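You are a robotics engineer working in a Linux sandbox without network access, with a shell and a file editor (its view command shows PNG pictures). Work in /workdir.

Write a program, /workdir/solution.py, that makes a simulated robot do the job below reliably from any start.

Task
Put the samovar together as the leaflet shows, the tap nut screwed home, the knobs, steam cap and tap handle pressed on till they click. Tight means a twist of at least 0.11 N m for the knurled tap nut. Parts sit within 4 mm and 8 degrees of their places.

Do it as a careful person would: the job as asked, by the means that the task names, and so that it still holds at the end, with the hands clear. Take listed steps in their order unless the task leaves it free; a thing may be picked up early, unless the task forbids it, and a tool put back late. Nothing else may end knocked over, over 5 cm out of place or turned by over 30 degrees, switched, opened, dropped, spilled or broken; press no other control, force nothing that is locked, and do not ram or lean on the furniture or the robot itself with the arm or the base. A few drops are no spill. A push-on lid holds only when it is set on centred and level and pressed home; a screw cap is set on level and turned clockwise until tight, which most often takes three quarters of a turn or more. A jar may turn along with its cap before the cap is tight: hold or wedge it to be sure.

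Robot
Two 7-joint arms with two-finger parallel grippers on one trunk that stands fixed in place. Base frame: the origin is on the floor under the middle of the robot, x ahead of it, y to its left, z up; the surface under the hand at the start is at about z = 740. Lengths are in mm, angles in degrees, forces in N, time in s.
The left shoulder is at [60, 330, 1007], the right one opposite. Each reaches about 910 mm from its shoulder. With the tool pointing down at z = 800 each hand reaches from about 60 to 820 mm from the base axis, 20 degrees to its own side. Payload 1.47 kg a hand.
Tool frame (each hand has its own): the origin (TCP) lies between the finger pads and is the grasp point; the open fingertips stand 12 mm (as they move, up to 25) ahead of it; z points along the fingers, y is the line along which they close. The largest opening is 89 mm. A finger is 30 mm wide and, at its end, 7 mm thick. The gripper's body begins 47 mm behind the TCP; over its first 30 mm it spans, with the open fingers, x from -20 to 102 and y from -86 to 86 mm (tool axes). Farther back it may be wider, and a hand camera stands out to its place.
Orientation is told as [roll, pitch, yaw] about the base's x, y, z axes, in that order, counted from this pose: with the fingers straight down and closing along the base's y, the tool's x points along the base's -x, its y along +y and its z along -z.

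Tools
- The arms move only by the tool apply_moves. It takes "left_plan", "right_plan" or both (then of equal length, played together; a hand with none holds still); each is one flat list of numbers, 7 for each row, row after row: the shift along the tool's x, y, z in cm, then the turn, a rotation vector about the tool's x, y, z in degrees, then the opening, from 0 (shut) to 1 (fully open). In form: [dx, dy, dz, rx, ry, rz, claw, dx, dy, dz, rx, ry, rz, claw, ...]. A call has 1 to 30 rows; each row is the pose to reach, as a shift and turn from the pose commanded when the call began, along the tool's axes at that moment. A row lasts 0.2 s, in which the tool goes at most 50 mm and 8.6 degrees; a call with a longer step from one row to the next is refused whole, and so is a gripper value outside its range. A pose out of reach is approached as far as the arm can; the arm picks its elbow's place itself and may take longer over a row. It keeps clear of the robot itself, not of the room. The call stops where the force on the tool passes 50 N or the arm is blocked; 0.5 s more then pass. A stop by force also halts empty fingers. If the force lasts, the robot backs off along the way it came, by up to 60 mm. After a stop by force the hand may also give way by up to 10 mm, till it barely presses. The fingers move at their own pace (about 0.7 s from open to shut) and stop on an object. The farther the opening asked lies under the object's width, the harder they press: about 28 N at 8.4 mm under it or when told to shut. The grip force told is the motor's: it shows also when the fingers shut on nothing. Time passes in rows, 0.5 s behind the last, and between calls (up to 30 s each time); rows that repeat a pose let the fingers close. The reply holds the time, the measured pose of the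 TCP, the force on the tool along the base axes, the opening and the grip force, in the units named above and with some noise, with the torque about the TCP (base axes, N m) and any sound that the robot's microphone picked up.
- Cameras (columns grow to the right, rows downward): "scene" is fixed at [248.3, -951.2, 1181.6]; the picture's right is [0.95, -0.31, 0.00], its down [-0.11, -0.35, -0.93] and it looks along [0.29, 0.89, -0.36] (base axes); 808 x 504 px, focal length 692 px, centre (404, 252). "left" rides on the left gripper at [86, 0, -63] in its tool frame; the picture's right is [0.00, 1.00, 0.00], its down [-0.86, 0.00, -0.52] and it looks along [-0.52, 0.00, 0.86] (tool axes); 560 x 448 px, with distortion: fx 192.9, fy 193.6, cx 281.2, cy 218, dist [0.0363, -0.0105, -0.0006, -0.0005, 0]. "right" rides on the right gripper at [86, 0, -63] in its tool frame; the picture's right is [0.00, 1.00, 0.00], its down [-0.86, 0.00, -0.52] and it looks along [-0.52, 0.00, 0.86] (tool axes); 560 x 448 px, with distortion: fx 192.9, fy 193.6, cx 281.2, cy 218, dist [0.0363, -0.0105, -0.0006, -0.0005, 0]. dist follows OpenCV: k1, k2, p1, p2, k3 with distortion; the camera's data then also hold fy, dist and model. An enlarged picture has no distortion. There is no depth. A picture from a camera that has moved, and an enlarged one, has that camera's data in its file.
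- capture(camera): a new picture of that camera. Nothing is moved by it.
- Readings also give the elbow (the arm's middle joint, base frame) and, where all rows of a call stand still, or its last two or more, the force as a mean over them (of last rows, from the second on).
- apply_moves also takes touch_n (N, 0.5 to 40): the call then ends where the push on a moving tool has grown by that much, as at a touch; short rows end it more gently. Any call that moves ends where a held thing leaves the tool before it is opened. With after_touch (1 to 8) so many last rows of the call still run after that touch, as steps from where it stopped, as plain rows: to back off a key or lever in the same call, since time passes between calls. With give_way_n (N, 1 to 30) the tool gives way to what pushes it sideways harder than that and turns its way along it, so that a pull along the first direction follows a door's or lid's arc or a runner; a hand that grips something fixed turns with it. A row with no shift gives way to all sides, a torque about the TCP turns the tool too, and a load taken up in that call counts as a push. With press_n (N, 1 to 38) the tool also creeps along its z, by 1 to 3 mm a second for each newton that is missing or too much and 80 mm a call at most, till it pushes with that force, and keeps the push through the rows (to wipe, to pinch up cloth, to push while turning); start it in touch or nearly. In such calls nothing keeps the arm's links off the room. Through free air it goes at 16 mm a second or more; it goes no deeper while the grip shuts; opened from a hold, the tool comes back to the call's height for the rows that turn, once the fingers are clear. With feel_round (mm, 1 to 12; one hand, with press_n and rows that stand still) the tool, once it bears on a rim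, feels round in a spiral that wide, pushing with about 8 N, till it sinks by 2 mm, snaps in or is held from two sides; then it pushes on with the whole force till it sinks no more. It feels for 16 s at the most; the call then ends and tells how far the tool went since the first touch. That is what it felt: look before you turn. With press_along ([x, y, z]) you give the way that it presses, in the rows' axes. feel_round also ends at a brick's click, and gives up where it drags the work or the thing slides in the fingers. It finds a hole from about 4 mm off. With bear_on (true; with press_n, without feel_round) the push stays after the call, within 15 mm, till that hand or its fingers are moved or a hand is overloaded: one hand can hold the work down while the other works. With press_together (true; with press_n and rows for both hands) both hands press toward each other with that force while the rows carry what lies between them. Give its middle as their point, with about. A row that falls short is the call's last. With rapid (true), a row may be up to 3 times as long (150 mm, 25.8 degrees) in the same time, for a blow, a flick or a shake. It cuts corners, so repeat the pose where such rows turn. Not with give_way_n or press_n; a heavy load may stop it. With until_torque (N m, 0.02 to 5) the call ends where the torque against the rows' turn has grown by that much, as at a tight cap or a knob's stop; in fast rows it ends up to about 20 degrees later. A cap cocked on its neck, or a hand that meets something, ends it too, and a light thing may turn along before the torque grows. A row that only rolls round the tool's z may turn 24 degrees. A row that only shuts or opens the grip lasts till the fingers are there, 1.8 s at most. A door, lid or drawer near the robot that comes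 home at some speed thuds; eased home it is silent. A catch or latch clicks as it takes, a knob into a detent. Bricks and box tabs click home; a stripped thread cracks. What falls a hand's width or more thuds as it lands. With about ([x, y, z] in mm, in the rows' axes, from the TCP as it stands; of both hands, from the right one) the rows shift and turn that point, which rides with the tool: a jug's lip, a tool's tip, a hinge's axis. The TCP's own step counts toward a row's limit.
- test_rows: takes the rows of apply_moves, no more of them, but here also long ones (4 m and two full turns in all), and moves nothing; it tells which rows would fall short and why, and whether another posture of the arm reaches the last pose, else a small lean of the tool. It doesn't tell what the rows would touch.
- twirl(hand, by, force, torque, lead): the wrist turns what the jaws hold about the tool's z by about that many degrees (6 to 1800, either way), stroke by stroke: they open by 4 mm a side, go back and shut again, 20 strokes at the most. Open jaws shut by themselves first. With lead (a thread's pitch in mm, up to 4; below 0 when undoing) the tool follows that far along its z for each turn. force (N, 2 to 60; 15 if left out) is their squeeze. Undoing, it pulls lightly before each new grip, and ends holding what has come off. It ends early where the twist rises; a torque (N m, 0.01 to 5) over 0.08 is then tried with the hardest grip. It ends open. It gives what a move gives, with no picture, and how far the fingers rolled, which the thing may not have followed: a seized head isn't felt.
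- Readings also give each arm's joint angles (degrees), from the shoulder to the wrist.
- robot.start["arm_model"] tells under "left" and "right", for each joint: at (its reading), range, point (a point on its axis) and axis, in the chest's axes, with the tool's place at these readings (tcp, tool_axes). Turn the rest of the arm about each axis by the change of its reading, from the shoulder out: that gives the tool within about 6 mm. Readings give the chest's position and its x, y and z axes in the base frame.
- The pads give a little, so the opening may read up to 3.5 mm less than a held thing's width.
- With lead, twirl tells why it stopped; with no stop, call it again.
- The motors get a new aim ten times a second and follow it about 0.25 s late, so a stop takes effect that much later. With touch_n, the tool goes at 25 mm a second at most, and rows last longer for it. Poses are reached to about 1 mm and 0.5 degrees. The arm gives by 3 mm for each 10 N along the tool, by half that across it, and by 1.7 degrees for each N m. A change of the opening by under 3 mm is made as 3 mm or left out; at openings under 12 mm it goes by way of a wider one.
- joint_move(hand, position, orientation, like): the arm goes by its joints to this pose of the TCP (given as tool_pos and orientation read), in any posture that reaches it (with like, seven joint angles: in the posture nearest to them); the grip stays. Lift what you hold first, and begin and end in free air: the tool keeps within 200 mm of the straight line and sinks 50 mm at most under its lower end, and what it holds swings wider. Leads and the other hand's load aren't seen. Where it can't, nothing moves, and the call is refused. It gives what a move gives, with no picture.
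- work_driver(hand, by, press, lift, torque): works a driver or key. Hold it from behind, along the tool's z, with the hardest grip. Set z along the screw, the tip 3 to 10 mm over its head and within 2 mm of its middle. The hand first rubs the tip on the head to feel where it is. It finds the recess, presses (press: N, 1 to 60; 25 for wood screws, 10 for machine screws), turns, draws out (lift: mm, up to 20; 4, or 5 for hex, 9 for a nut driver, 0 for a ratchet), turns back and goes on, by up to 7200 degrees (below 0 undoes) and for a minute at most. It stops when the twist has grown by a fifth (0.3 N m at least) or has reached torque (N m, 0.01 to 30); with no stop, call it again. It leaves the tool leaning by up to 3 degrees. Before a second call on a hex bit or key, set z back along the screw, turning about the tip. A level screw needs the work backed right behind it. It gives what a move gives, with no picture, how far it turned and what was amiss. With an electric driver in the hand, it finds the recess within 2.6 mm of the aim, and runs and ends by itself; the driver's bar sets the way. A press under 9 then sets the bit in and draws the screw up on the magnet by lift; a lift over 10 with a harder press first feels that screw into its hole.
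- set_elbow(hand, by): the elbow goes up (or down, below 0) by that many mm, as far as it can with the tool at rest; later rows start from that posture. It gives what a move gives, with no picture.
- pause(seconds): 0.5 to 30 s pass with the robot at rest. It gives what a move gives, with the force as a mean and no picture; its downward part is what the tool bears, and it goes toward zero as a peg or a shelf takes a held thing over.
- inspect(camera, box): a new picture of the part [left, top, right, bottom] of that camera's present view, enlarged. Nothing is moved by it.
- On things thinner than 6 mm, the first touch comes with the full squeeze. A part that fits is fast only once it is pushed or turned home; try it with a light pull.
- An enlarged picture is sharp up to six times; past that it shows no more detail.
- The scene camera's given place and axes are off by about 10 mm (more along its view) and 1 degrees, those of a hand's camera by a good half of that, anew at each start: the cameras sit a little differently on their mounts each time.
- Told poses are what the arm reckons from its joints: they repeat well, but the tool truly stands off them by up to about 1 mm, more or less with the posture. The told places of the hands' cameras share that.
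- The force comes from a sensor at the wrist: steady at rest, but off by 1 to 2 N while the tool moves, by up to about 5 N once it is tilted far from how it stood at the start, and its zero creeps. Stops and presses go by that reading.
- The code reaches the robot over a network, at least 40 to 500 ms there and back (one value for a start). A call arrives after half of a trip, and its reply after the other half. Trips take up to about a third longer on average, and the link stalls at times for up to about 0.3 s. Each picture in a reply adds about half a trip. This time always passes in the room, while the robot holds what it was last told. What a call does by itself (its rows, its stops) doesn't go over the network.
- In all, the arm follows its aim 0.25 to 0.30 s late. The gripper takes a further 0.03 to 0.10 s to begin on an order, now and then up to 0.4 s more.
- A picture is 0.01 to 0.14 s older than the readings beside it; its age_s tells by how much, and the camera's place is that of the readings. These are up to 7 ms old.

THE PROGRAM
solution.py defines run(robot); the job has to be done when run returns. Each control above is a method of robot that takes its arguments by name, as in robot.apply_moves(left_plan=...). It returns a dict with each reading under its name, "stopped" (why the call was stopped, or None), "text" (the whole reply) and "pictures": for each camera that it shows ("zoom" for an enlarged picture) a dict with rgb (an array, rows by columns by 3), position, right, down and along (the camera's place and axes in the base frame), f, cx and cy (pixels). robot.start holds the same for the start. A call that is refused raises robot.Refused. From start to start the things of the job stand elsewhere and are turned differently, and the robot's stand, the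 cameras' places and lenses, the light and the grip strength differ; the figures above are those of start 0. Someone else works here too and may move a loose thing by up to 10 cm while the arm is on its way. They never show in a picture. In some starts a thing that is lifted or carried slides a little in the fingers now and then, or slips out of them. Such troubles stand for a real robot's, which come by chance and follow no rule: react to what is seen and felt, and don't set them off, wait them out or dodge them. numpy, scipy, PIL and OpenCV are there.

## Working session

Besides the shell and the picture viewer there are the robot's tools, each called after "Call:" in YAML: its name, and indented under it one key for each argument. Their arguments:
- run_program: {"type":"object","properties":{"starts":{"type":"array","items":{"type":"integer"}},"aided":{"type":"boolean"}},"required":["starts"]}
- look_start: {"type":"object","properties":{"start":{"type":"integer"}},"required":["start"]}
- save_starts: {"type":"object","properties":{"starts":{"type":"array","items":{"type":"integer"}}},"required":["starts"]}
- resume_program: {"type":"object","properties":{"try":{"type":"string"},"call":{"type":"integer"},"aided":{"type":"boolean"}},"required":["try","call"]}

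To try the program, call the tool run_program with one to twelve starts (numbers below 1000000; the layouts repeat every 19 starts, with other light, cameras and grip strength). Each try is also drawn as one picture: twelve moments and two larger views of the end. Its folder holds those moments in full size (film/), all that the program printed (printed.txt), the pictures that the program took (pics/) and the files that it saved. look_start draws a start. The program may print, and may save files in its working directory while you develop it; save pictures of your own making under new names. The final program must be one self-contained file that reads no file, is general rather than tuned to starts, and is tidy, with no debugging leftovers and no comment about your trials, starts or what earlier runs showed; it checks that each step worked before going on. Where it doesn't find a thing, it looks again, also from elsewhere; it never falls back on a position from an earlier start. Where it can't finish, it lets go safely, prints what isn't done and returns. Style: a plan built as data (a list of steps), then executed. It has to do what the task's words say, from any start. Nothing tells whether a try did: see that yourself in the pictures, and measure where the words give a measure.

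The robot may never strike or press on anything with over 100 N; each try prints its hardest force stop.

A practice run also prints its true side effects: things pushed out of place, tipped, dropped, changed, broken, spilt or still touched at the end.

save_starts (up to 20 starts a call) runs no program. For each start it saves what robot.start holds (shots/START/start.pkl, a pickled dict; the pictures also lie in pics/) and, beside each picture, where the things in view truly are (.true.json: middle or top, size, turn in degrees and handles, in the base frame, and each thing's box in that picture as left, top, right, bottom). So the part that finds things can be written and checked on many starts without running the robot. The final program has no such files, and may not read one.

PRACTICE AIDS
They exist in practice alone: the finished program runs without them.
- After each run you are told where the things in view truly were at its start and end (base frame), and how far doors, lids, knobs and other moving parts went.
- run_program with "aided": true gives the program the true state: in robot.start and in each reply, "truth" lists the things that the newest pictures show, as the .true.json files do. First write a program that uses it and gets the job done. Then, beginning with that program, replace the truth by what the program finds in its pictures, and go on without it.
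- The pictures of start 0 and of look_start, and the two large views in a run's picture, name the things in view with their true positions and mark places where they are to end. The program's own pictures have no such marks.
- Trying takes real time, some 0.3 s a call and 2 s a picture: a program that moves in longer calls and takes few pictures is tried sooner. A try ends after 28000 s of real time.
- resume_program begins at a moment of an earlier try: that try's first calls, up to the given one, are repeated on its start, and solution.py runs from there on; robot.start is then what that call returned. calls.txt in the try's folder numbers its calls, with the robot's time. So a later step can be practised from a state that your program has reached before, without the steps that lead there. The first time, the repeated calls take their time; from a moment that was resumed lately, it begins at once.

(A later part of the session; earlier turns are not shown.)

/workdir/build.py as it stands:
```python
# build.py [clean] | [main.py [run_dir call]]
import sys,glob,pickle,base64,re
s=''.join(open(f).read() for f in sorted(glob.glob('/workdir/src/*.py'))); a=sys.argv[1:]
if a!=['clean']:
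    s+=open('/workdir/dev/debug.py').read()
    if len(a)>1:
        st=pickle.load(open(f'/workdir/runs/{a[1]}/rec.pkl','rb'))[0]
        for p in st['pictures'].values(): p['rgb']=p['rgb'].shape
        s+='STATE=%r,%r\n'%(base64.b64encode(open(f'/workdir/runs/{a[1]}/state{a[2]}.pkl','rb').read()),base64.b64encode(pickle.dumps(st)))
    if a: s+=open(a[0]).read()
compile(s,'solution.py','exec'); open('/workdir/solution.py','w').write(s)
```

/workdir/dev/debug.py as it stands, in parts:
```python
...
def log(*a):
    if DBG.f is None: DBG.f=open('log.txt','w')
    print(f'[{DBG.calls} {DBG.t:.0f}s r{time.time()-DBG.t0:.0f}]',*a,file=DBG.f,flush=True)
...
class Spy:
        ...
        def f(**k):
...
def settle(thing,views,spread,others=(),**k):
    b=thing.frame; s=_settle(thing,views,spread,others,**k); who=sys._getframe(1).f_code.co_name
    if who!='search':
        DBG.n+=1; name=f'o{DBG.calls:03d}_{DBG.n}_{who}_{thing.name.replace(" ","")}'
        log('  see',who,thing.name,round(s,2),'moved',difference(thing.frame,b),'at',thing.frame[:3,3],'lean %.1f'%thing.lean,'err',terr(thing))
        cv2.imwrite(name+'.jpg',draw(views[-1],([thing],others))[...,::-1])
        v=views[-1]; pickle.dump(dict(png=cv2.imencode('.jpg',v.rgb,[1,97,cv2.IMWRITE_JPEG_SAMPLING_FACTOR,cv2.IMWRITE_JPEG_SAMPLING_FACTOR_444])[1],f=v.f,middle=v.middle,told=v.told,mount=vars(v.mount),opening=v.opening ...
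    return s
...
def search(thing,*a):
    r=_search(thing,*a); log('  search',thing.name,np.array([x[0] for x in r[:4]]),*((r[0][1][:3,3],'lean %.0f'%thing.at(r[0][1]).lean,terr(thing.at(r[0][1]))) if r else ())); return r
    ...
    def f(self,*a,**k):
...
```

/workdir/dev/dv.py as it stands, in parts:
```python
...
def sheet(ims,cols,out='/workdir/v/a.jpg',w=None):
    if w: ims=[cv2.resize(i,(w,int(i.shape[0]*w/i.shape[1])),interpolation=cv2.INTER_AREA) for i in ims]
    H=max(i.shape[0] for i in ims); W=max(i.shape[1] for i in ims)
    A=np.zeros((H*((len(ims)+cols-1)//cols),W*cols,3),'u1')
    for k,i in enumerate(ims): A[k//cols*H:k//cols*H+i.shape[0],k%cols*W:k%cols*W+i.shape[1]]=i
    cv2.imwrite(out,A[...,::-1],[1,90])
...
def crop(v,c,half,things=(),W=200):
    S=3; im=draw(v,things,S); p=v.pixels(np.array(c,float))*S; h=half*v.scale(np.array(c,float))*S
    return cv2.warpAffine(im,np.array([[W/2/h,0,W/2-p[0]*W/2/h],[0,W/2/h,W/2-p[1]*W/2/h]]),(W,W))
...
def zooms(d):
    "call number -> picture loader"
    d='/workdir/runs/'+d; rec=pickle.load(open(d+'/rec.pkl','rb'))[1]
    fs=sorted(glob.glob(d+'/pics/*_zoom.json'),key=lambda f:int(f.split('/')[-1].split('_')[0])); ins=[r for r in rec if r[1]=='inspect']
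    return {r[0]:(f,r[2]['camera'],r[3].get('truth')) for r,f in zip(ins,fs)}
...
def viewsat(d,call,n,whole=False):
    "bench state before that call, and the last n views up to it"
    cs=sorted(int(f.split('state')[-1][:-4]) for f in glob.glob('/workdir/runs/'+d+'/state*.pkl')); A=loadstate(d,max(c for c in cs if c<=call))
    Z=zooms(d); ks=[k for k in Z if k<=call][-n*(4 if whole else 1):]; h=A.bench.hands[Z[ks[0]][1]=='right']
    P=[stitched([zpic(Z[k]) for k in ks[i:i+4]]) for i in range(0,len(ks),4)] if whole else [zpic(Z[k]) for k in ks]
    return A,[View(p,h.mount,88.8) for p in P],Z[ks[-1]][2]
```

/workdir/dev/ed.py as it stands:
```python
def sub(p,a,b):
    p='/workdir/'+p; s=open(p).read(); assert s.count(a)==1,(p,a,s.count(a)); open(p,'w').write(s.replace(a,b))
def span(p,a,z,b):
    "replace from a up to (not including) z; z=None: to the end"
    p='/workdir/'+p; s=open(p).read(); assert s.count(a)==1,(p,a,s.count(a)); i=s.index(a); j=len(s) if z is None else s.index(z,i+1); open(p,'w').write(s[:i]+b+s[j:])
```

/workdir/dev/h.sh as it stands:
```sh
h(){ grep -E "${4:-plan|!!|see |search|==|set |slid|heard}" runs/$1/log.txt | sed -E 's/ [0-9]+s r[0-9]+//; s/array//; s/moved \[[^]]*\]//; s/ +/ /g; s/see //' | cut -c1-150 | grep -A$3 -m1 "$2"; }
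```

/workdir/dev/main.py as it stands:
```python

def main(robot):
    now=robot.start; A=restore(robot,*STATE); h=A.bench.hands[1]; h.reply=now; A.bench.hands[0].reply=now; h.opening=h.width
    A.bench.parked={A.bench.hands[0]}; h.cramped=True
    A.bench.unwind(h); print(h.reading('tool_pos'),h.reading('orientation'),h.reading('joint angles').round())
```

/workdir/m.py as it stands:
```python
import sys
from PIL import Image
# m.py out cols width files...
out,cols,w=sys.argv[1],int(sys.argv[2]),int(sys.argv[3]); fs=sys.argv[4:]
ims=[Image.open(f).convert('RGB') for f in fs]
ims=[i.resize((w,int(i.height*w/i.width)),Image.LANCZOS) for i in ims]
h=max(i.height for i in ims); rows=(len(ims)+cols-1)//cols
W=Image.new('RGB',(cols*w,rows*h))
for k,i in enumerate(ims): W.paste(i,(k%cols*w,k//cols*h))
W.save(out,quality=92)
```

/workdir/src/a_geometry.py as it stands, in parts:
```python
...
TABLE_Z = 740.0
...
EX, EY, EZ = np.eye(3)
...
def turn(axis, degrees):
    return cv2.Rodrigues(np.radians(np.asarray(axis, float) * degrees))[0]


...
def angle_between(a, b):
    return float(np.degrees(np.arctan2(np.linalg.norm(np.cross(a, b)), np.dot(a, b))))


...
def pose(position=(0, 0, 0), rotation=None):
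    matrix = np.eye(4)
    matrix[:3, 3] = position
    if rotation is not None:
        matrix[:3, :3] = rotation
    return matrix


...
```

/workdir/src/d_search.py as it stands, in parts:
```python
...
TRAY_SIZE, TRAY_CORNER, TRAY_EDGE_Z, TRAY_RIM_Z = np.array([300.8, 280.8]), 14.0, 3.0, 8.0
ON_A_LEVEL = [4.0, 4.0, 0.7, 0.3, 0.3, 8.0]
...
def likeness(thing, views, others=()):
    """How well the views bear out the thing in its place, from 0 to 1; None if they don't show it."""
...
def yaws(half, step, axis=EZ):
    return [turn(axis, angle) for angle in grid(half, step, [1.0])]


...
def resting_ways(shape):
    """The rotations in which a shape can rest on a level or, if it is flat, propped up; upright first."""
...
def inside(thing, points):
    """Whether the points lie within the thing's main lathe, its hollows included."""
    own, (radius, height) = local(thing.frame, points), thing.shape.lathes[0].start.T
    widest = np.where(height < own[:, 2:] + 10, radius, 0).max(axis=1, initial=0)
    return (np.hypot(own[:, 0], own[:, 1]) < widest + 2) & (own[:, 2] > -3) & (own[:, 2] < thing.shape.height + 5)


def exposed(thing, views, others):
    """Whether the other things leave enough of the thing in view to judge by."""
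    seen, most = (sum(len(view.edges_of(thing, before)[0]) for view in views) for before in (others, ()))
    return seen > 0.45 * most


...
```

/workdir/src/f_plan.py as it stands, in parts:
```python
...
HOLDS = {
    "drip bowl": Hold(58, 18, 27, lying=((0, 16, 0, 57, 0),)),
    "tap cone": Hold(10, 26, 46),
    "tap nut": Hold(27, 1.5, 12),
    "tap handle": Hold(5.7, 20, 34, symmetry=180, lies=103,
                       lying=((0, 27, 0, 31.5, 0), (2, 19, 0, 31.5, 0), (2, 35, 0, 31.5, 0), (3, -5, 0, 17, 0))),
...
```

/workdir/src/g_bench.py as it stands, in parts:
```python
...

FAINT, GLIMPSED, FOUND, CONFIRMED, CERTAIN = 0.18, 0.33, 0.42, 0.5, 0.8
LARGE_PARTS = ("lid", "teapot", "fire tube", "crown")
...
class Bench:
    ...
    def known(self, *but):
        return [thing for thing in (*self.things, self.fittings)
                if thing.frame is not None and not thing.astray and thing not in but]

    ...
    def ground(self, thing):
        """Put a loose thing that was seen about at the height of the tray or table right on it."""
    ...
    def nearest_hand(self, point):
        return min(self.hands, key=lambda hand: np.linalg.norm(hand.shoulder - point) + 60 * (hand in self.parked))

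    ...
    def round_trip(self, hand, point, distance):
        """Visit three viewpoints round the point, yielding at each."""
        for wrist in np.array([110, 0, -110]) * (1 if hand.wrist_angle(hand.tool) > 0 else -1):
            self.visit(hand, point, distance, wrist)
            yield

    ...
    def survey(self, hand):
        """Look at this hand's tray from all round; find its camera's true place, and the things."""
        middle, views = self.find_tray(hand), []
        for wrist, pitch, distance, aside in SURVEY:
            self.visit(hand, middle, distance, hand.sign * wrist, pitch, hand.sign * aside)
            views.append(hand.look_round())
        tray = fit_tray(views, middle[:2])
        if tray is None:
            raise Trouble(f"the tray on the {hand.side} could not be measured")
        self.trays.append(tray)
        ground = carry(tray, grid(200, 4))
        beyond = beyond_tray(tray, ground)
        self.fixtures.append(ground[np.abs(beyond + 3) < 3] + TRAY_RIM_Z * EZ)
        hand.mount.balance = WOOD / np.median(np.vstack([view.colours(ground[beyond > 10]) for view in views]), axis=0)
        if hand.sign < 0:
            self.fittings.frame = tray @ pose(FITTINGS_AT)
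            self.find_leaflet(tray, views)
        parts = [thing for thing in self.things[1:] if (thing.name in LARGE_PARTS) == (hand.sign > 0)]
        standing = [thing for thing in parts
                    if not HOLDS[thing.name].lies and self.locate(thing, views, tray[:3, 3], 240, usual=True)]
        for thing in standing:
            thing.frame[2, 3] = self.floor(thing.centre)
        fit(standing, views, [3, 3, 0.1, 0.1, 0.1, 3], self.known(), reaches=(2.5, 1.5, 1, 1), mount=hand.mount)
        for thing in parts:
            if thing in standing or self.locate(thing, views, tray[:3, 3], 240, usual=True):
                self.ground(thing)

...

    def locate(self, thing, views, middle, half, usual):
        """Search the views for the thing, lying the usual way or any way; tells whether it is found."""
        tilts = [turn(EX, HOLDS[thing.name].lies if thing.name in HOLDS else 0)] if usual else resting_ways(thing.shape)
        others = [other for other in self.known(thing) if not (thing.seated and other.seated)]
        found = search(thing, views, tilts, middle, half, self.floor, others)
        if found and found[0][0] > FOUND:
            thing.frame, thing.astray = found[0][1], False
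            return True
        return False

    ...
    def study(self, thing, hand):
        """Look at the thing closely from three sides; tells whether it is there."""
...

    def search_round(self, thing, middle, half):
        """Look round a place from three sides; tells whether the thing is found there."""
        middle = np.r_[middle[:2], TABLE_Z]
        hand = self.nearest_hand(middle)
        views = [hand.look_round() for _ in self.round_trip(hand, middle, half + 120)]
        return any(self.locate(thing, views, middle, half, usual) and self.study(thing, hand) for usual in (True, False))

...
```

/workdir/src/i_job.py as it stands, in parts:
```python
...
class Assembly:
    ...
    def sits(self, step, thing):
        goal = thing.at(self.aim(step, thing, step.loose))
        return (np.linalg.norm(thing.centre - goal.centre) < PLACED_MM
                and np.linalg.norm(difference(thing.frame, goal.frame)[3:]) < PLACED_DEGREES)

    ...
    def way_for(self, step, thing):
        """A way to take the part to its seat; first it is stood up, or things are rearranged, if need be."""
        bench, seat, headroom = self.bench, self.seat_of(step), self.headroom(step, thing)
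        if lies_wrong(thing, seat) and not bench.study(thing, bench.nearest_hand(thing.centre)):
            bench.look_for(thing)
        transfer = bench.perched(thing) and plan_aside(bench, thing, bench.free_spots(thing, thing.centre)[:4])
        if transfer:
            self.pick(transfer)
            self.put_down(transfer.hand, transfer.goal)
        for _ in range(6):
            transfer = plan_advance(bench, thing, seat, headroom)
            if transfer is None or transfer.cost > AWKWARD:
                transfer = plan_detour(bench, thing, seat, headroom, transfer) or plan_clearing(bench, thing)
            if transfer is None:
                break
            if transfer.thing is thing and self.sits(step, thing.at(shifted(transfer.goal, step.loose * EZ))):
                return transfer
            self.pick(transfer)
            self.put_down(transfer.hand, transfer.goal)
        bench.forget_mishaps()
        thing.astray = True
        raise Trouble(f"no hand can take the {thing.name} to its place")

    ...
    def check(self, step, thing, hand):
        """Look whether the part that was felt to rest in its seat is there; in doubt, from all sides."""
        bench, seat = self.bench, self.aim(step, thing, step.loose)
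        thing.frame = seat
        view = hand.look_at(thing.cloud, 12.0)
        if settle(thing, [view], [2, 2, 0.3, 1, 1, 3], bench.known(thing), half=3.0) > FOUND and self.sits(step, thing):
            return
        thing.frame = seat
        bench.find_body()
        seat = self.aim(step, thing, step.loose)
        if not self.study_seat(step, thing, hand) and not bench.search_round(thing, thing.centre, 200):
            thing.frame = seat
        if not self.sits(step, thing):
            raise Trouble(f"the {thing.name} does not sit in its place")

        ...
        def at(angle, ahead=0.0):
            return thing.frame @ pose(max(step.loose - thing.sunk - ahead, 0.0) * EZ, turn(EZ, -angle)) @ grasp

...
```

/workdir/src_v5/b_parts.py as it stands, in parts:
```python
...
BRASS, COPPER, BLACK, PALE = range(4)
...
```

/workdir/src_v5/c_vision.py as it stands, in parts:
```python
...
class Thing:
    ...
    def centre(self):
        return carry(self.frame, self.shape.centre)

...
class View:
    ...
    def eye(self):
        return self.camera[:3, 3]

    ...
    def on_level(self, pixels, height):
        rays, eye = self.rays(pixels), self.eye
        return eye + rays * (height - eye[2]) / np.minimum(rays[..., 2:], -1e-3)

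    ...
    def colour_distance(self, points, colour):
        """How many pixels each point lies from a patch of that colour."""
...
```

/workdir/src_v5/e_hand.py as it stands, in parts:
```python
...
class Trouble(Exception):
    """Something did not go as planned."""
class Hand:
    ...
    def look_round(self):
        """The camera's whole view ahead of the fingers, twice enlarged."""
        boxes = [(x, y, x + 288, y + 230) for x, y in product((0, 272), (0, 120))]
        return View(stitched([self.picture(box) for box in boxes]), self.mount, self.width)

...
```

Call:
run_program:
  starts: [133,136,140,142,145]
  aided: true

```text
start 133: the program ran to its end; ended at 745 s after 415 calls; force stops 0; side effects: none; picture: runs/024_start133/film.png
truly, at the start (base frame, mm): samovar body middle [562.0, 38.0, 815.0], turned 178.0 degrees; copper drip bowl middle [542.0, -230.0, 757.0], turned -90.0 degrees; tap cone middle [509.0, -292.0, 767.0], turned 15.0 degrees; wooden handle grip middle [401.0, -180.0, 755.0], turned -120.0 degrees; wooden handle grip middle [415.0, -235.0, 754.0], turned -90.0 degrees; copper fire tube middle [557.0, 254.0, 814.0], turned -29.0 degrees; charcoal basket middle [635.0, -355.0, 782.0], turned 36.0 degrees; samovar lid middle [447.0, 395.0, 759.0], turned -91.0 degrees; samovar crown middle [406.0, 245.0, 765.0], turned -117.0 degrees; china teapot middle [623.0, 400.0, 779.0], turned 7.0 degrees; tea strainer middle [629.0, -274.0, 766.0], turned -177.0 degrees; china teapot lid middle [395.0, -329.0, 759.0], turned 94.0 degrees; knurled tap nut middle [477.0, -230.0, 750.0], turned -115.0 degrees; tap handle middle [483.0, -336.0, 751.0], turned 119.0 degrees; black lid knob middle [336.0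, -327.0, 751.0], turned 75.0 degrees; black lid knob middle [427.0, -397.0, 755.0], turned 29.0 degrees
truly, at the end (base frame, mm): samovar body middle [563.0, 39.0, 815.0], turned 178.0 degrees; copper drip bowl middle [542.0, -230.0, 757.0], turned -90.0 degrees; tap cone middle [565.0, 103.0, 829.0], turned 48.0 degrees; wooden handle grip middle [401.0, -180.0, 755.0], turned -120.0 degrees; wooden handle grip middle [415.0, -235.0, 754.0], turned -90.0 degrees; copper fire tube middle [561.0, -14.0, 862.0], turned -57.0 degrees; charcoal basket middle [635.0, -355.0, 782.0], turned 36.0 degrees; samovar lid middle [561.0, -14.0, 899.0], turned 178.0 degrees; samovar crown middle [561.0, -14.0, 941.0], turned -134.0 degrees; china teapot middle [561.0, -14.0, 987.0], turned 178.0 degrees; tea strainer middle [562.0, -15.0, 1008.0], turned -151.0 degrees; china teapot lid middle [562.0, -16.0, 1039.0], turned 126.0 degrees; knurled tap nut middle [565.0, 103.0, 832.0], turned -69.0 degrees; tap handle middle [483.0, -336.0, 751.0], turned 119.0 degrees; black lid knob middle [336.0, -327.0, 751.0], turned 75.0 degrees; black lid knob middle [427.0, -397.0, 755.0], turned 29.0 degrees
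Trouble: the tap nut slipped out of the fingers
Trouble: the lid slipped out of the fingers
Trouble: the teapot slipped out of the fingers
Trouble: the teapot lid slipped out of the fingers

start 136: the program ran to its end; ended at 964 s after 460 calls; force stops 0; side effects: none; picture: runs/024_start136/film.png
truly, at the start (base frame, mm): samovar body middle [509.0, 28.0, 815.0], turned -95.0 degrees; copper drip bowl middle [538.0, -295.0, 757.0], turned -172.0 degrees; tap cone middle [570.0, -356.0, 767.0], turned 132.0 degrees; wooden handle grip middle [418.0, -183.0, 754.0], turned -89.0 degrees; wooden handle grip middle [419.0, -282.0, 753.0], turned -97.0 degrees; copper fire tube middle [556.0, 232.0, 814.0], turned 52.0 degrees; charcoal basket middle [608.0, -184.0, 782.0], turned -89.0 degrees; samovar lid middle [461.0, 395.0, 759.0], turned -93.0 degrees; samovar crown middle [457.0, 238.0, 765.0], turned 81.0 degrees; china teapot middle [623.0, 413.0, 779.0], turned 177.0 degrees; tea strainer middle [610.0, -269.0, 766.0], turned -89.0 degrees; china teapot lid middle [629.0, -387.0, 759.0], turned 5.0 degrees; knurled tap nut middle [434.0, -355.0, 750.0], turned -122.0 degrees; tap handle middle [450.0, -401.0, 751.0], turned -88.0 degrees; black lid knob middle [483.0, -181.0, 755.0], turned -89.0 degrees; black lid knob middle [502.0, -401.0, 755.0], turned 138.0 degrees
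truly, at the end (base frame, mm): samovar body middle [509.0, 28.0, 815.0], turned -95.0 degrees; copper drip bowl middle [538.0, -295.0, 757.0], turned -172.0 degrees; tap cone middle [445.0, 33.0, 829.0], turned 160.0 degrees; wooden handle grip middle [418.0, -183.0, 754.0], turned -89.0 degrees; wooden handle grip middle [419.0, -282.0, 753.0], turned -97.0 degrees; copper fire tube middle [563.0, 23.0, 862.0], turned 35.0 degrees; charcoal basket middle [608.0, -184.0, 782.0], turned -89.0 degrees; samovar lid middle [563.0, 24.0, 899.0], turned -95.0 degrees; samovar crown middle [563.0, 24.0, 941.0], turned 62.0 degrees; china teapot middle [563.0, 22.0, 987.0], turned -95.0 degrees; tea strainer middle [564.0, 22.0, 1008.0], turned -66.0 degrees; china teapot lid middle [563.0, 21.0, 1039.0], turned 49.0 degrees; knurled tap nut middle [444.0, 33.0, 834.0], turned 10.0 degrees; tap handle middle [450.0, -401.0, 751.0], turned -88.0 degrees; black lid knob middle [483.0, -181.0, 755.0], turned -89.0 degrees; black lid knob middle [502.0, -401.0, 755.0], turned 138.0 degrees
Trouble: the tap nut slipped out of the fingers
Trouble: the lid slipped out of the fingers
Trouble: the teapot slipped out of the fingers
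Trouble: the teapot lid slipped out of the fingers

start 140: the program ran to its end; ended at 1642 s after 670 calls; force stops 0; side effects: none; picture: runs/024_start140/film.png
truly, at the start (base frame, mm): samovar body middle [475.0, -24.0, 815.0], turned -102.0 degrees; copper drip bowl middle [478.0, -416.0, 757.0], turned 14.0 degrees; tap cone middle [501.0, -277.0, 767.0], turned -30.0 degrees; wooden handle grip middle [365.0, -230.0, 754.0], turned -90.0 degrees; wooden handle grip middle [466.0, -355.0, 753.0], turned 89.0 degrees; copper fire tube middle [575.0, 211.0, 814.0], turned 170.0 degrees; charcoal basket middle [555.0, -235.0, 782.0], turned -90.0 degrees; samovar lid middle [426.0, 342.0, 759.0], turned -87.0 degrees; samovar crown middle [383.0, 198.0, 765.0], turned -132.0 degrees; china teapot middle [574.0, 340.0, 779.0], turned -87.0 degrees; tea strainer middle [555.0, -320.0, 766.0], turned -90.0 degrees; china teapot lid middle [574.0, -414.0, 759.0], turned 180.0 degrees; knurled tap nut middle [343.0, -386.0, 750.0], turned 70.0 degrees; tap handle middle [354.0, -436.0, 751.0], turned 172.0 degrees; black lid knob middle [286.0, -383.0, 751.0], turned 166.0 degrees; black lid knob middle [405.0, -390.0, 755.0], turned 70.0 degrees
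truly, at the end (base frame, mm): samovar body middle [475.0, -24.0, 815.0], turned -102.0 degrees; copper drip bowl middle [449.0, 93.0, 754.0], turned 118.0 degrees; tap cone middle [412.0, -11.0, 829.0], turned 11.0 degrees; wooden handle grip middle [365.0, -230.0, 754.0], turned -90.0 degrees; wooden handle grip middle [413.0, -130.0, 749.0], turned 58.0 degrees; copper fire tube middle [528.0, -35.0, 862.0], turned 142.0 degrees; charcoal basket middle [481.0, -259.0, 782.0], turned -90.0 degrees; samovar lid middle [527.0, -36.0, 899.0], turned -102.0 degrees; samovar crown middle [527.0, -36.0, 941.0], turned -143.0 degrees; china teapot middle [527.0, -37.0, 987.0], turned -103.0 degrees; tea strainer middle [526.0, -37.0, 1008.0], turned -58.0 degrees; china teapot lid middle [526.0, -38.0, 1039.0], turned -92.0 degrees; knurled tap nut middle [354.0, -326.0, 750.0], turned 77.0 degrees; tap handle middle [354.0, -436.0, 751.0], turned 172.0 degrees; black lid knob middle [286.0, -383.0, 751.0], turned 166.0 degrees; black lid knob middle [405.0, -390.0, 755.0], turned 70.0 degrees
Trouble: the tap nut slipped out of the fingers
Trouble: the teapot lid slipped out of the fingers
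Trouble: no hand can take the tap nut to its place
Trouble: no hand can take the tap nut to its place
FAILED tap nut no hand can take the tap nut to its place
Trouble: the lid slipped out of the fingers
Trouble: the teapot slipped out of the fingers
Trouble: the teapot lid is no longer where it was

start 142: the program ran to its end; ended at 1163 s after 526 calls; force stops 0; side effects: none; picture: runs/024_start142/film.png
truly, at the start (base frame, mm): samovar body middle [447.0, 79.0, 815.0], turned -168.0 degrees; copper drip bowl middle [492.0, -180.0, 757.0], turned -90.0 degrees; tap cone middle [441.0, -223.0, 767.0], turned -172.0 degrees; wooden handle grip middle [365.0, -130.0, 754.0], turned -90.0 degrees; wooden handle grip middle [482.0, -325.0, 753.0], turned 160.0 degrees; copper fire tube middle [349.0, 285.0, 814.0], turned 150.0 degrees; charcoal basket middle [585.0, -136.0, 782.0], turned 152.0 degrees; samovar lid middle [398.0, 440.0, 759.0], turned -90.0 degrees; samovar crown middle [457.0, 298.0, 765.0], turned 75.0 degrees; china teapot middle [568.0, 477.0, 779.0], turned 155.0 degrees; tea strainer middle [574.0, -231.0, 766.0], turned -33.0 degrees; china teapot lid middle [580.0, -332.0, 759.0], turned -139.0 degrees; knurled tap nut middle [486.0, -260.0, 750.0], turned -128.0 degrees; tap handle middle [366.0, -350.0, 751.0], turned -94.0 degrees; black lid knob middle [430.0, -130.0, 755.0], turned -90.0 degrees; black lid knob middle [412.0, -285.0, 755.0], turned 44.0 degrees
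truly, at the end (base frame, mm): samovar body middle [446.0, 79.0, 815.0], turned -167.0 degrees; copper drip bowl middle [492.0, -180.0, 757.0], turned -90.0 degrees; tap cone middle [432.0, 142.0, 829.0], turned -148.0 degrees; wooden handle grip middle [365.0, -130.0, 754.0], turned -90.0 degrees; wooden handle grip middle [480.0, -324.0, 753.0], turned 160.0 degrees; copper fire tube middle [458.0, 27.0, 862.0], turned -130.0 degrees; charcoal basket middle [585.0, -136.0, 782.0], turned 152.0 degrees; samovar lid middle [458.0, 26.0, 899.0], turned -163.0 degrees; samovar crown middle [459.0, 27.0, 941.0], turned 38.0 degrees; china teapot middle [458.0, 27.0, 987.0], turned -167.0 degrees; tea strainer middle [460.0, 27.0, 1008.0], turned -3.0 degrees; china teapot lid middle [460.0, 27.0, 1039.0], turned -108.0 degrees; knurled tap nut middle [432.0, 142.0, 832.0], turned -90.0 degrees; tap handle middle [366.0, -350.0, 751.0], turned -94.0 degrees; black lid knob middle [415.0, -126.0, 755.0], turned -81.0 degrees; black lid knob middle [412.0, -285.0, 755.0], turned 44.0 degrees
Trouble: the tap nut slipped out of the fingers
Trouble: something is in the fingers' way at the tap nut
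Trouble: the left hand was stopped in row 1 (left hand): the force on the tool changed by as much as was asked; the commanded pose now lies on the row's line, as far along as the tool got
Trouble: the lid slipped out of the fingers
Trouble: the teapot slipped out of the fingers
Trouble: the teapot lid slipped out of the fingers

start 145: the program ran to its end; ended at 831 s after 416 calls; force stops 0; side effects: none; picture: runs/024_start145/film.png
truly, at the start (base frame, mm): samovar body middle [529.0, -14.0, 815.0], turned -82.0 degrees; copper drip bowl middle [542.0, -280.0, 757.0], turned -90.0 degrees; tap cone middle [449.0, -357.0, 767.0], turned 52.0 degrees; wooden handle grip middle [389.0, -226.0, 753.0], turned -3.0 degrees; wooden handle grip middle [449.0, -275.0, 754.0], turned 100.0 degrees; copper fire tube middle [562.0, 202.0, 814.0], turned 113.0 degrees; charcoal basket middle [605.0, -235.0, 782.0], turned -90.0 degrees; samovar lid middle [467.0, 336.0, 759.0], turned -88.0 degrees; samovar crown middle [473.0, 201.0, 765.0], turned -88.0 degrees; china teapot middle [627.0, 362.0, 779.0], turned 4.0 degrees; tea strainer middle [605.0, -320.0, 766.0], turned -90.0 degrees; china teapot lid middle [611.0, -428.0, 759.0], turned -2.0 degrees; knurled tap nut middle [392.0, -431.0, 750.0], turned 103.0 degrees; tap handle middle [449.0, -400.0, 751.0], turned -2.0 degrees; black lid knob middle [336.0, -314.0, 751.0], turned -167.0 degrees; black lid knob middle [538.0, -409.0, 755.0], turned -60.0 degrees
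truly, at the end (base frame, mm): samovar body middle [529.0, -15.0, 815.0], turned -81.0 degrees; copper drip bowl middle [542.0, -280.0, 757.0], turned -90.0 degrees; tap cone middle [465.0, -24.0, 829.0], turned 91.0 degrees; wooden handle grip middle [387.0, -226.0, 753.0], turned -3.0 degrees; wooden handle grip middle [481.0, -227.0, 753.0], turned 35.0 degrees; copper fire tube middle [582.0, -7.0, 862.0], turned 90.0 degrees; charcoal basket middle [605.0, -235.0, 782.0], turned -90.0 degrees; samovar lid middle [582.0, -7.0, 899.0], turned -82.0 degrees; samovar crown middle [582.0, -8.0, 941.0], turned -98.0 degrees; china teapot middle [582.0, -8.0, 987.0], turned -81.0 degrees; tea strainer middle [583.0, -7.0, 1008.0], turned -66.0 degrees; china teapot lid middle [583.0, -7.0, 1039.0], turned 43.0 degrees; knurled tap nut middle [466.0, -24.0, 832.0], turned 139.0 degrees; tap handle middle [449.0, -400.0, 751.0], turned -2.0 degrees; black lid knob middle [336.0, -314.0, 751.0], turned -167.0 degrees; black lid knob middle [538.0, -409.0, 755.0], turned -60.0 degrees
Trouble: the tap nut slipped out of the fingers
Trouble: the lid slipped out of the fingers
Trouble: the teapot slipped out of the fingers
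Trouble: the teapot lid slipped out of the fingers
```

```bash
cd /workdir; source dev/h.sh; h 024_start140 "TEST drop tap nut" 16 'plan|!!|nut \[?0\.[6-9]'; echo;  h 024_start142 "TEST drop tap nut" 14 'plan|!!|nut \[?0\.[6-9]'; echo; grep -E "lid 0\.|set lid" runs/024_start142/log.txt | grep -v teapot | tail -4 | sed -E 's/ [0-9]+s r[0-9]+//; s/array//; s/ +/ /g' | cut -c1-170; python3 m.py v/a.jpg 4 420 $(ls runs/024_start140/o*readings_tap*nut*.jpg | head -1) $(ls runs/024_start142/o*pick_tap*nut*.jpg | sed -n '3p;4p') $(ls runs/024_start140/film/* | sed -n 5p)
```

```text
[83] !! TEST drop tap nut
[84] !! trouble in place the tap nut slipped out of the fingers
[149] plan teapot lid right cost 0.0 tilt -0>-0 open 36 to [ 480.4 -281.89 744. ]
[157] !! TEST drop teapot lid
[158] !! trouble in place the teapot lid slipped out of the fingers
[178] readings tap nut 0.61 at [ 660.79 -362.68 746.48] lean 90.5 err (([312.77, -37.21, -3.56]), 0, 77.0)
[178] plan strainer right cost 1.5 tilt 0>0 open 73 to [ 412.43 -129.53 740. ]
[208] !! trouble in place no hand can take the tap nut to its place
[243] readings tap nut 0.61 at [ 674.71 -190.55 758.5 ] lean 91.9 err (([326.68, 134.93, 8.3 ]), 0, 77.0)
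[252] plan basket right cost 0.0 tilt 0>0 open 33 to [ 480.41 -259.89 744. ]
[273] !! trouble in place no hand can take the tap nut to its place
[273] !! FAILED tap nut
[273] plan fire tube left cost 0.5 tilt 0>0 open 62 to [525.83 -35.91 792. ]
[290] plan lid left cost 0.9 tilt 0>0 open 72 to [527.61 -35.25 884. ]
[299] !! TEST drop lid
[300] !! trouble in place the lid slipped out of the fingers
[333] plan lid left cost 1.4 tilt -28>-0 open 72 to [446.35 309.91 744. ]

[83] !! TEST drop tap nut
[84] !! trouble in place the tap nut slipped out of the fingers
[110] search tap nut [0.94 0.94 0.29 0.13] [ 436.56 -107.51 744.3 ] lean 0 (([0.56, 1.49, 0.3 ]), 0, -116.0)
[121] readings tap nut 0.78 at [ 436.31 -107.77 746.21] lean 1.0 err (([0.39, 1.15, 2.21]), 0, -116.0)
[121] readings tap nut 0.69 at [ 436.35 -107.55 747.73] lean 0.9 err (([0.44, 1.42, 3.73]), 0, -116.0)
[121] readings tap nut 0.69 at [ 436.36 -107.57 747.79] lean 0.8 err (([0.45, 1.42, 3.79]), 0, -116.0)
[121] readings tap nut 0.69 at [ 436.34 -107.56 747.79] lean 0.9 err (([0.44, 1.42, 3.79]), 0, -116.0)
[121] readings tap nut 0.67 at [ 435.75 -108.36 749.24] lean 5.3 err (([0.2 , 0.96, 5.21]), 0, -116.0)
[121] readings tap nut 0.74 at [ 435.74 -109.61 747.06] lean 9.3 err (([0.1 , 0.29, 2.98]), 0, -116.0)
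[121] readings tap nut 0.68 at [ 436.06 -107.8 748.27] lean 2.6 err (([0.31, 1.29, 4.26]), 0, -116.0)
[121] search tap nut [0.79] [ 436.38 -108.13 745.25] lean 0 (([0.38, 0.87, 1.25]), 0, -116.0)
[121] plan tap nut right cost 2.8 tilt 0>0 open 47 to [433.26 144.14 820. ]
[125] pick tap nut 0.87 at [ 436.15 -107.42 744. ] lean 0.0 err (([0.15, 1.58, 0. ]), 0, -116.0)
[126] !! trouble in place something is in the fingers' way at the tap nut
[153] search tap nut [0.93 0.33 0.21 0. ] [ 436.57 -107.6 744.77] lean 0 (([0.57, 1.41, 0.77]), 0, -116.0)

[373] set lid proud 0.61
[376] see check lid 0.69 moved [ 0.5 -0.65 0.24 -0.3 -0. -0.17] at [458.86 25.65 884.24] lean 0.3 err (([ 0.86, -0.27, 0.24]), 0, -163.0)
[411] see see_seated lid 0.84 moved [ 0.08 -1.02 0. -0. -0. 4.1 ] at [458.9 25.9 884. ] lean 0.0 err (([ 0.9, -0.1, -0. ]), 0, -163.0)
[483] see see_seated lid 0.85 moved [ 0.07 -0.72 0. -0. -0. -0.06] at [458.81 27.68 884. ] lean 0.0 err (([ 0.81, 1.68, -0. ]), 0, -163.0)
```

View /workdir/v/a.jpg

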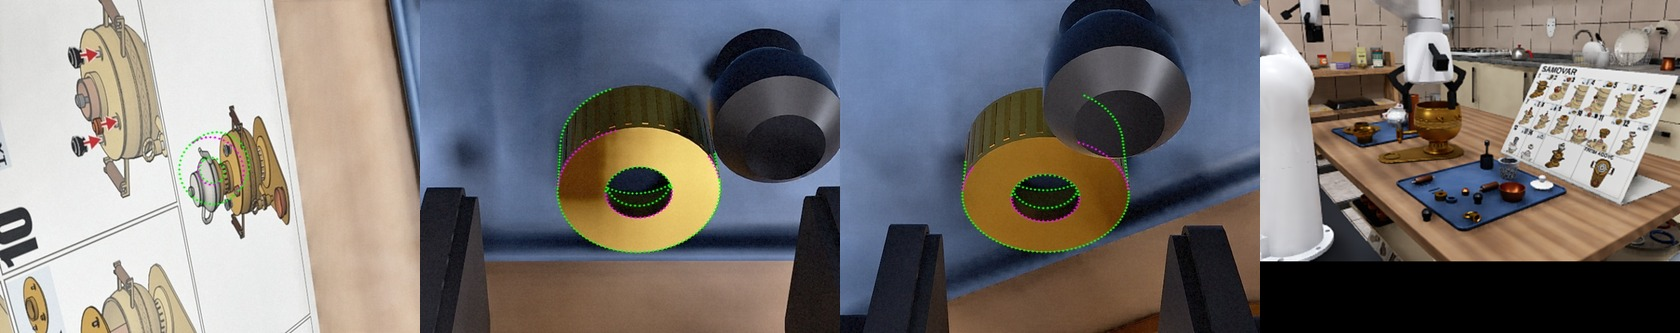

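```bash
cd /workdir && export OMP_NUM_THREADS=1 && cat > t.py <<'E'
exec(open('dev/ed.py').read())
p='src/g_bench.py'
sub(p,'FAINT, GLIMPSED, FOUND, CONFIRMED, CERTAIN = 0.18, 0.33, 0.42, 0.5, 0.8','FAINT, GLIMPSED, FOUND, CONFIRMED, PLAIN, CERTAIN = 0.18, 0.33, 0.42, 0.5, 0.7, 0.8')
span(p,'    def locate(self','        others = [other','''    def locate(self, thing, views, middle, half):
        """Search the views for the thing, resting its usual way; tells whether it is found."""
        tilts = [turn(EX, HOLDS[thing.name].lies if thing.name in HOLDS else 0)]
''')
s=open(p).read().replace(', usual=True',''); open(p,'w').write(s)
span(p,'    def search_round',None,'''    def sightings(self, thing, middle, half):
        """Look round a place from three sides: likenesses and poses of what may be the thing, and is no drawing."""
        middle, fixtures = np.r_[middle[:2], TABLE_Z], np.vstack(self.fixtures)
        hand, leaflet = self.nearest_hand(middle), KDTree(fixtures[fixtures[:, 2] > TABLE_Z + TRAY_RIM_Z + 1, :2])
        views = [hand.look_round() for _ in self.round_trip(hand, middle, half + 120)]
        usual, *rare = sorted(resting_ways(thing.shape),
                              key=lambda tilt: abs(angle_between(tilt[2], EZ) - HOLDS[thing.name].lies))
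        for tilts in ([usual], rare):
            for score, frame in search(thing, views, tilts, middle, half, self.floor, self.known(thing))[:3]:
                if score > GLIMPSED and leaflet.query(thing.at(frame).centre[:2])[0] > 5:
                    yield score, frame

    def confirm(self, thing, frame):
        """Whether a close look shows the thing about at that pose."""
        thing.frame, thing.astray = frame, False
        thing.astray = not self.study(thing, self.nearest_hand(thing.centre))
        return not thing.astray

    def search_round(self, thing, *places):
        """Search the places in turn, leaving doubtful sightings till last; tells whether the thing is found."""
        doubtful = []
        for middle, half in places:
            for score, frame in self.sightings(thing, middle, half):
                if score < PLAIN:
                    doubtful.append((score, frame))
                elif self.confirm(thing, frame):
                    return True
        return any(self.confirm(thing, frame) for _, frame in sorted(doubtful, key=lambda seen: -seen[0])[:4])

    def look_for(self, thing):
        """Search for a thing that is not where it was: near there first, then over the trays and between."""
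        places = [(tray[:3, 3], 240) for tray in self.trays[::1 if thing.name in LARGE_PARTS else -1]]
        places.insert(1, ((places[0][0] + places[1][0]) / 2, 240))
        if thing.frame is not None:
            places.insert(0, (thing.centre, 160))
        if not self.search_round(thing, *places):
            thing.frame, thing.astray = None, False
            raise Trouble(f"the {thing.name} is not to be seen")


''')
p='src/i_job.py'
sub(p,'bench.search_round(thing, thing.centre, 200)','bench.search_round(thing, (thing.centre, 200))')
sub(p,'not bench.study(thing, bench.nearest_hand(thing.centre)):','not bench.confirm(thing, thing.frame):')
sub(p,'''        if settle(thing, [view], [2, 2, 0.3, 1, 1, 3], bench.known(thing), half=3.0) > FOUND and self.sits(step, thing):
''','''        score = settle(thing, [view], [2, 2, 0.3, 1, 1, 3], bench.known(thing), half=3.0,
                       turns=yaws(10 * (HOLDS[thing.name].symmetry == 360), 1))
        if score > FOUND and self.sits(step, thing):
''')
E
python3 t.py; grep -n "usual\|search_round\|locate(" src/*.py dev/debug.py; sed -n 1,60p dev/debug.py | cut -c1-200
```

```text
src/g_bench.py:193:                    if not HOLDS[thing.name].lies and self.locate(thing, views, tray[:3, 3], 240)]
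src/g_bench.py:198:            if thing in standing or self.locate(thing, views, tray[:3, 3], 240):
src/g_bench.py:214:    def locate(self, thing, views, middle, half):
src/g_bench.py:215:        """Search the views for the thing, resting its usual way; tells whether it is found."""
src/g_bench.py:249:        if not self.locate(samovar, views, middle, 160):
src/g_bench.py:313:        usual, *rare = sorted(resting_ways(thing.shape),
src/g_bench.py:315:        for tilts in ([usual], rare):
src/g_bench.py:326:    def search_round(self, thing, *places):
src/g_bench.py:343:        if not self.search_round(thing, *places):
src/i_job.py:290:        if not self.study_seat(step, thing, hand) and not bench.search_round(thing, (thing.centre, 200)):


# ======== development wrapper (not part of the final program)
import pickle, time, sys, base64, traceback
np.set_printoptions(suppress=True, precision=2, linewidth=200)
class DBG: rec=[]; calls=0; t0=time.time(); f=None; n=0; truth=None; A=None; t=0
def log(*a):
    if DBG.f is None: DBG.f=open('log.txt','w')
    print(f'[{DBG.calls} {DBG.t:.0f}s r{time.time()-DBG.t0:.0f}]',*a,file=DBG.f,flush=True)
TN={'copper drip bowl':'drip bowl','tap cone':'tap cone','wooden handle grip':'grip','copper fire tube':'fire tube','charcoal basket':'basket','samovar lid':'lid','samovar crown':'crown','china teapot
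class Spy:
    def __init__(s,r): s.r=r; s.start=r.start; s.Refused=r.Refused
    def __getattr__(s,n):
        def f(**k):
            r=getattr(s.r,n)(**k); DBG.calls+=1; DBG.t=r.get('t',DBG.t)
            if r.get('truth'): DBG.truth=r['truth']
            DBG.rec.append((DBG.calls,n,k,{a:b for a,b in r.items() if a!='pictures'}))
            if n not in('inspect','capture'):
                h='left' if 'left_plan' in k or k.get('hand')=='left' else 'right'
                ex=[l for l in r['text'].split('\n') if not l.startswith(('left_','right_','chest','t:')) and 'joints allow' not in l]
                o={a:(b if np.isscalar(b) else '.') for a,b in k.items() if not a.endswith('_plan')}
                if h+'_tool_pos' in r: log('   ',h[0],len(k.get(h+'_plan',[]))//7,o or '',r[h+'_tool_pos'],r[h+'_orientation'],'F',r[h+'_contact_force'],'Tz',r[h+'_wrist_torque'][2],'w',r[h+'_gripper_
                else: log('   ',n,'|'.join(ex))
            return r
        return f
def draw(view,things,gamma=.7):
    im=(255*(view.rgb/255.)**gamma).astype('u1')
    for t in things[0]:
        P,n,o=view.edges_of(t,things[1])
        for q,oo in zip(view.pixels(P),o): cv2.circle(im,(int(q[0]*16),int(q[1]*16)),14,(0,255,0) if oo else (255,0,255),-1,cv2.LINE_AA,4)
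    return im
def terr(t):
    c=t.centre if t.name!='body' else carry(t.frame,[0,-54,75])
    L=[(c-q['centre'],q['tilt'],q['yaw']) for q in DBG.truth or [] if TN.get(q['name'])==t.name]
    return min(L,key=lambda e:np.linalg.norm(e[0]),default='')
_settle=settle
def settle(thing,views,spread,others=(),**k):
    b=thing.frame; s=_settle(thing,views,spread,others,**k); who=sys._getframe(1).f_code.co_name
    if who!='search':
        DBG.n+=1; name=f'o{DBG.calls:03d}_{DBG.n}_{who}_{thing.name.replace(" ","")}'
        log('  see',who,thing.name,round(s,2),'moved',difference(thing.frame,b),'at',thing.frame[:3,3],'lean %.1f'%thing.lean,'err',terr(thing))
        cv2.imwrite(name+'.jpg',draw(views[-1],([thing],others))[...,::-1])
        v=views[-1]; pickle.dump(dict(png=cv2.imencode('.jpg',v.rgb,[1,97,cv2.IMWRITE_JPEG_SAMPLING_FACTOR,cv2.IMWRITE_JPEG_SAMPLING_FACTOR_444])[1],f=v.f,middle=v.middle,told=v.told,mount=vars(v.moun
    return s
_search=search
def search(thing,*a):
    r=_search(thing,*a); log('  search',thing.name,np.array([x[0] for x in r[:4]]),*((r[0][1][:3,3],'lean %.0f'%thing.at(r[0][1]).lean,terr(thing.at(r[0][1]))) if r else ())); return r
_pt=plan_transfer
def plan_transfer(bench,thing,*a,**k):
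    return _pt(bench,thing,*a,**k)
def snapshot(tag):
    b=DBG.A.bench
    S=dict(things=[(t.frame,t.seated,t.astray) for t in b.things+[b.fittings]],bench={k:v for k,v in vars(b).items() if k not in('things','hands','body','parked','fittings')},parked=[h.side for h in b
       hands=[dict(mount=vars(h.mount),opening=h.opening,reply={k:v for k,v in h.reply.items() if k not in('pictures','truth')}) for h in b.hands])
    pickle.dump(S,open(f'state{DBG.calls}.pkl','wb')); log('== state',tag)
def restore(robot,path,start):
    S=pickle.loads(base64.b64decode(path)); st=pickle.loads(base64.b64decode(start))
    for p in st['pictures'].values(): p['rgb']=np.zeros(p['rgb'],'u1')
    robot.start=st; A=DBG.A=Assembly(robot); b=A.bench; DBG.calls=S['calls']
    for t,s in zip(b.things+[b.fittings],S['things']): t.frame,t.seated,t.astray=s
```

```bash
cd /workdir && export OMP_NUM_THREADS=1 && grep "search tap nut" runs/024_start140/log.txt | cut -c1-70 | head -8; cat > t.py <<'E'
exec(open('dev/dv.py').read())
import re
d='024_start140'; Z=zooms(d)
cs=sorted({int(re.match(r'\[(\d+)',l)[1]) for l in open(f'runs/{d}/log.txt') if 'search tap nut [' in l})[1:]
for c in [c for c in cs if all(c-k in Z for k in range(4))][:3]:
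    A,V,T=viewsat(d,c,3,True); b=A.bench; t=next(t for t in b.things if t.name=='tap nut'); t.astray=True
    mid=np.mean([v.on_level(v.middle,740) for v in V],0); it=iter(V)
    b.round_trip=lambda *a:range(3); Hand.look_round=lambda s:next(it)
    b.study=lambda t,h:print('  study',t.centre,round(t.lean))
    print(c,mid,b.search_round(t,(mid,240)))
E
python3 t.py; python3 build.py; rm -rf src_v6; cp -r src src_v6
```

```text
[48 92s r152]   search tap nut [0.8  0.26 0.25 0.24] [ 342.4  -386.8  
[116 262s r421]   search tap nut [0.25 0.25 0.23 0.18] [ 407.84 -340.7
[116 262s r426]   search tap nut [0.3  0.27 0.24 0.24] [ 361.61 -334.8
[131 286s r454]   search tap nut [0.43 0.34 0.3  0.3 ] [ 692.21 -369.5
[139 306s r472]   search tap nut [0.31] [ 677.39 -364.85  740.14] lean
[139 306s r473]   search tap nut [0.53 0.52 0.18] [ 664.58 -361.33  75
[139 306s r473]   search tap nut [0.28] [ 678.28 -363.92  752.06] lean
[149 327s r493]   search tap nut [0.41] [ 682.29 -366.75  739.68] lean
  study [  73.71 -383.96  753.37] 90
  study [  74.32 -276.29  753.36] 89
  study [  73.38 -274.84  753.32] 90
116 [ 350.62 -298.78  740.  ] False
131 [ 449.73 -325.16  740.  ] False
  study [ 926.62 -429.53  746.07] 0
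234 [ 663.92 -363.54  740.  ] False
```

```bash
cd /workdir && export OMP_NUM_THREADS=1 && cat > t.py <<'E'
exec(open('dev/dv.py').read())
A,V,T=viewsat('024_start140',116,3,True); b=A.bench; t=next(t for t in b.things if t.name=='tap nut'); q=[q for q in T if 'nut' in q['name']][0]; print(q)
t.frame=pose(np.array(q['centre'])-6*EZ); o=b.known(t); print([x.name for x in o if inside(x,t.centre[None])[0]],[v.colour_distance(t.centre[None],BRASS) for v in V])
print(settle(t,V,ON_A_LEVEL,o),exposed(t,V,o))
print([(round(s,2),f[:3,3]) for s,f in search(t,V,[np.eye(3)],np.array([350,-299]),160,b.floor,o)])
sheet([crop(v,t.centre,70,[t]+o,420) for v in V],3)
E
python3 t.py
```

```text
{'name': 'knurled tap nut', 'centre': [354.0, -326.0, 750.0], 'size': [27.0, 27.0, 12.0], 'yaw': 77.0, 'tilt': 0, 'foot_top_z': [744.0, 756.0]}
['steam cap'] [array([1], dtype=uint8), array([3], dtype=uint8), array([2], dtype=uint8)]
0.9114611902580534 True
[(np.float64(0.25), array([ 407.83, -340.76,  745.45])), (0.24, array([ 352.44, -332.07,  743.99])), (np.float64(0.18), array([ 408.69, -334.7 ,  744.09])), (np.float64(0.18), array([ 328.71, -444.7 ,  744.39])), (np.float64(0.07), array([ 472.07, -371.16,  743.34])), (0.0, array([ 487.72, -443.79,  743.79]))]
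```

View /workdir/v/a.jpg

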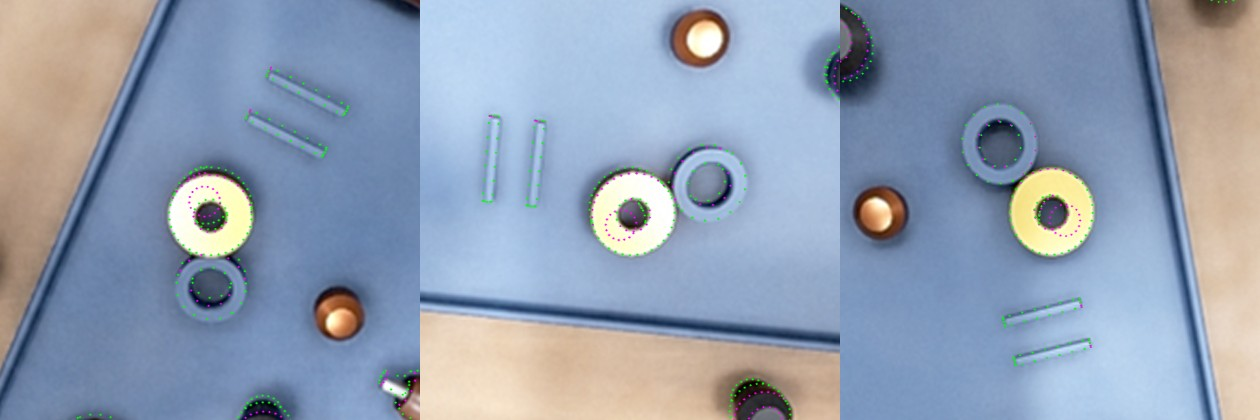

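```bash
cd /workdir && export OMP_NUM_THREADS=1 && cat > t.py <<'E'
exec(open('dev/ed.py').read())
p='src/g_bench.py'
sub(p,'def locate(self, thing, views, middle, half):','def locate(self, thing, views, middle, half, least=FOUND):')
sub(p,'if found and found[0][0] > FOUND:','if found and found[0][0] > least:')
span(p,'    def sightings','    def confirm','''    def review(self, views, lost):
        """Note where a lost thing has pushed others to; gives all things that the views don't speak against."""
        missing = [lost]
        for thing in self.known(lost, self.fittings):
            if not thing.seated and (likeness(thing, views, self.known(lost)) or 1.0) < GLIMPSED:
                if self.locate(thing, views, thing.centre, 80, PLAIN):
                    self.ground(thing)
                else:
                    missing.append(thing)
        return self.known(*missing)

    def on_table(self, point):
        """Whether the point lies between the table's edge and the leaflet."""
        fixtures = np.vstack(self.fixtures)
        leaflet = KDTree(fixtures[fixtures[:, 2] > TABLE_Z + TRAY_RIM_Z + 1, :2])
        return point[0] > self.trays[0][0, 3] - 250 and leaflet.query(point[:2])[0] > 5

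    def sightings(self, thing, middle, half):
        """Look round a place from three sides: the likenesses and poses of what may be the thing."""
        middle = np.r_[middle[:2], TABLE_Z]
        hand = self.nearest_hand(middle)
        views = [hand.look_round() for _ in self.round_trip(hand, middle, half + 120)]
        others = self.review(views, thing)
        usual, *rare = sorted(resting_ways(thing.shape),
                              key=lambda tilt: abs(angle_between(tilt[2], EZ) - HOLDS[thing.name].lies))
        for tilts in ([usual], rare):
            for score, frame in search(thing, views, tilts, middle, half, self.floor, others)[:3]:
                if score > GLIMPSED and self.on_table(thing.at(frame).centre):
                    yield score, frame

''')
E
python3 t.py; cat > t.py <<'E'
exec(open('dev/dv.py').read())
for d,c,n in (('024_start140',116,'tap nut'),('024_start142',110,'tap nut'),('023_start123',504,'lid'),('023_start117',498,'lid')):
    A,V,T=viewsat(d,c,3,True); b=A.bench; t=next(t for t in b.things if t.name==n); t.astray=True; F={x:x.centre for x in b.known()}; t0=time.time()
    mid=np.mean([v.on_level(v.middle,740) for v in V],0); it=iter(V)
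    b.round_trip=lambda *a:range(3); Hand.look_round=lambda s:next(it)
    b.study=lambda t,h:not print('  study',t.centre,round(t.lean))
    print(c,b.search_round(t,(mid,160)),[(x.name,(x.centre-F[x]).round()) for x in F if np.linalg.norm(x.centre-F[x])>0],round(time.time()-t0))
E
python3 t.py;  python3 build.py; rm -rf src_v6; cp -r src src_v6
```

```text
  study [ 352.   -326.62  751.89] 0
116 True [('steam cap', array([ 59., -17.,   0.]))] 2
  study [ 436.56 -107.52  750.3 ] 0
110 True [('grip', array([-2.,  1.,  0.])), ('knob', array([-15.,   4.,   0.]))] 4
  study [392.51 343.58 780.36] 22
504 True [] 27
  study [446.79 173.94 755.29] 179
498 True [('crown', array([10., 49.,  0.]))] 35
```

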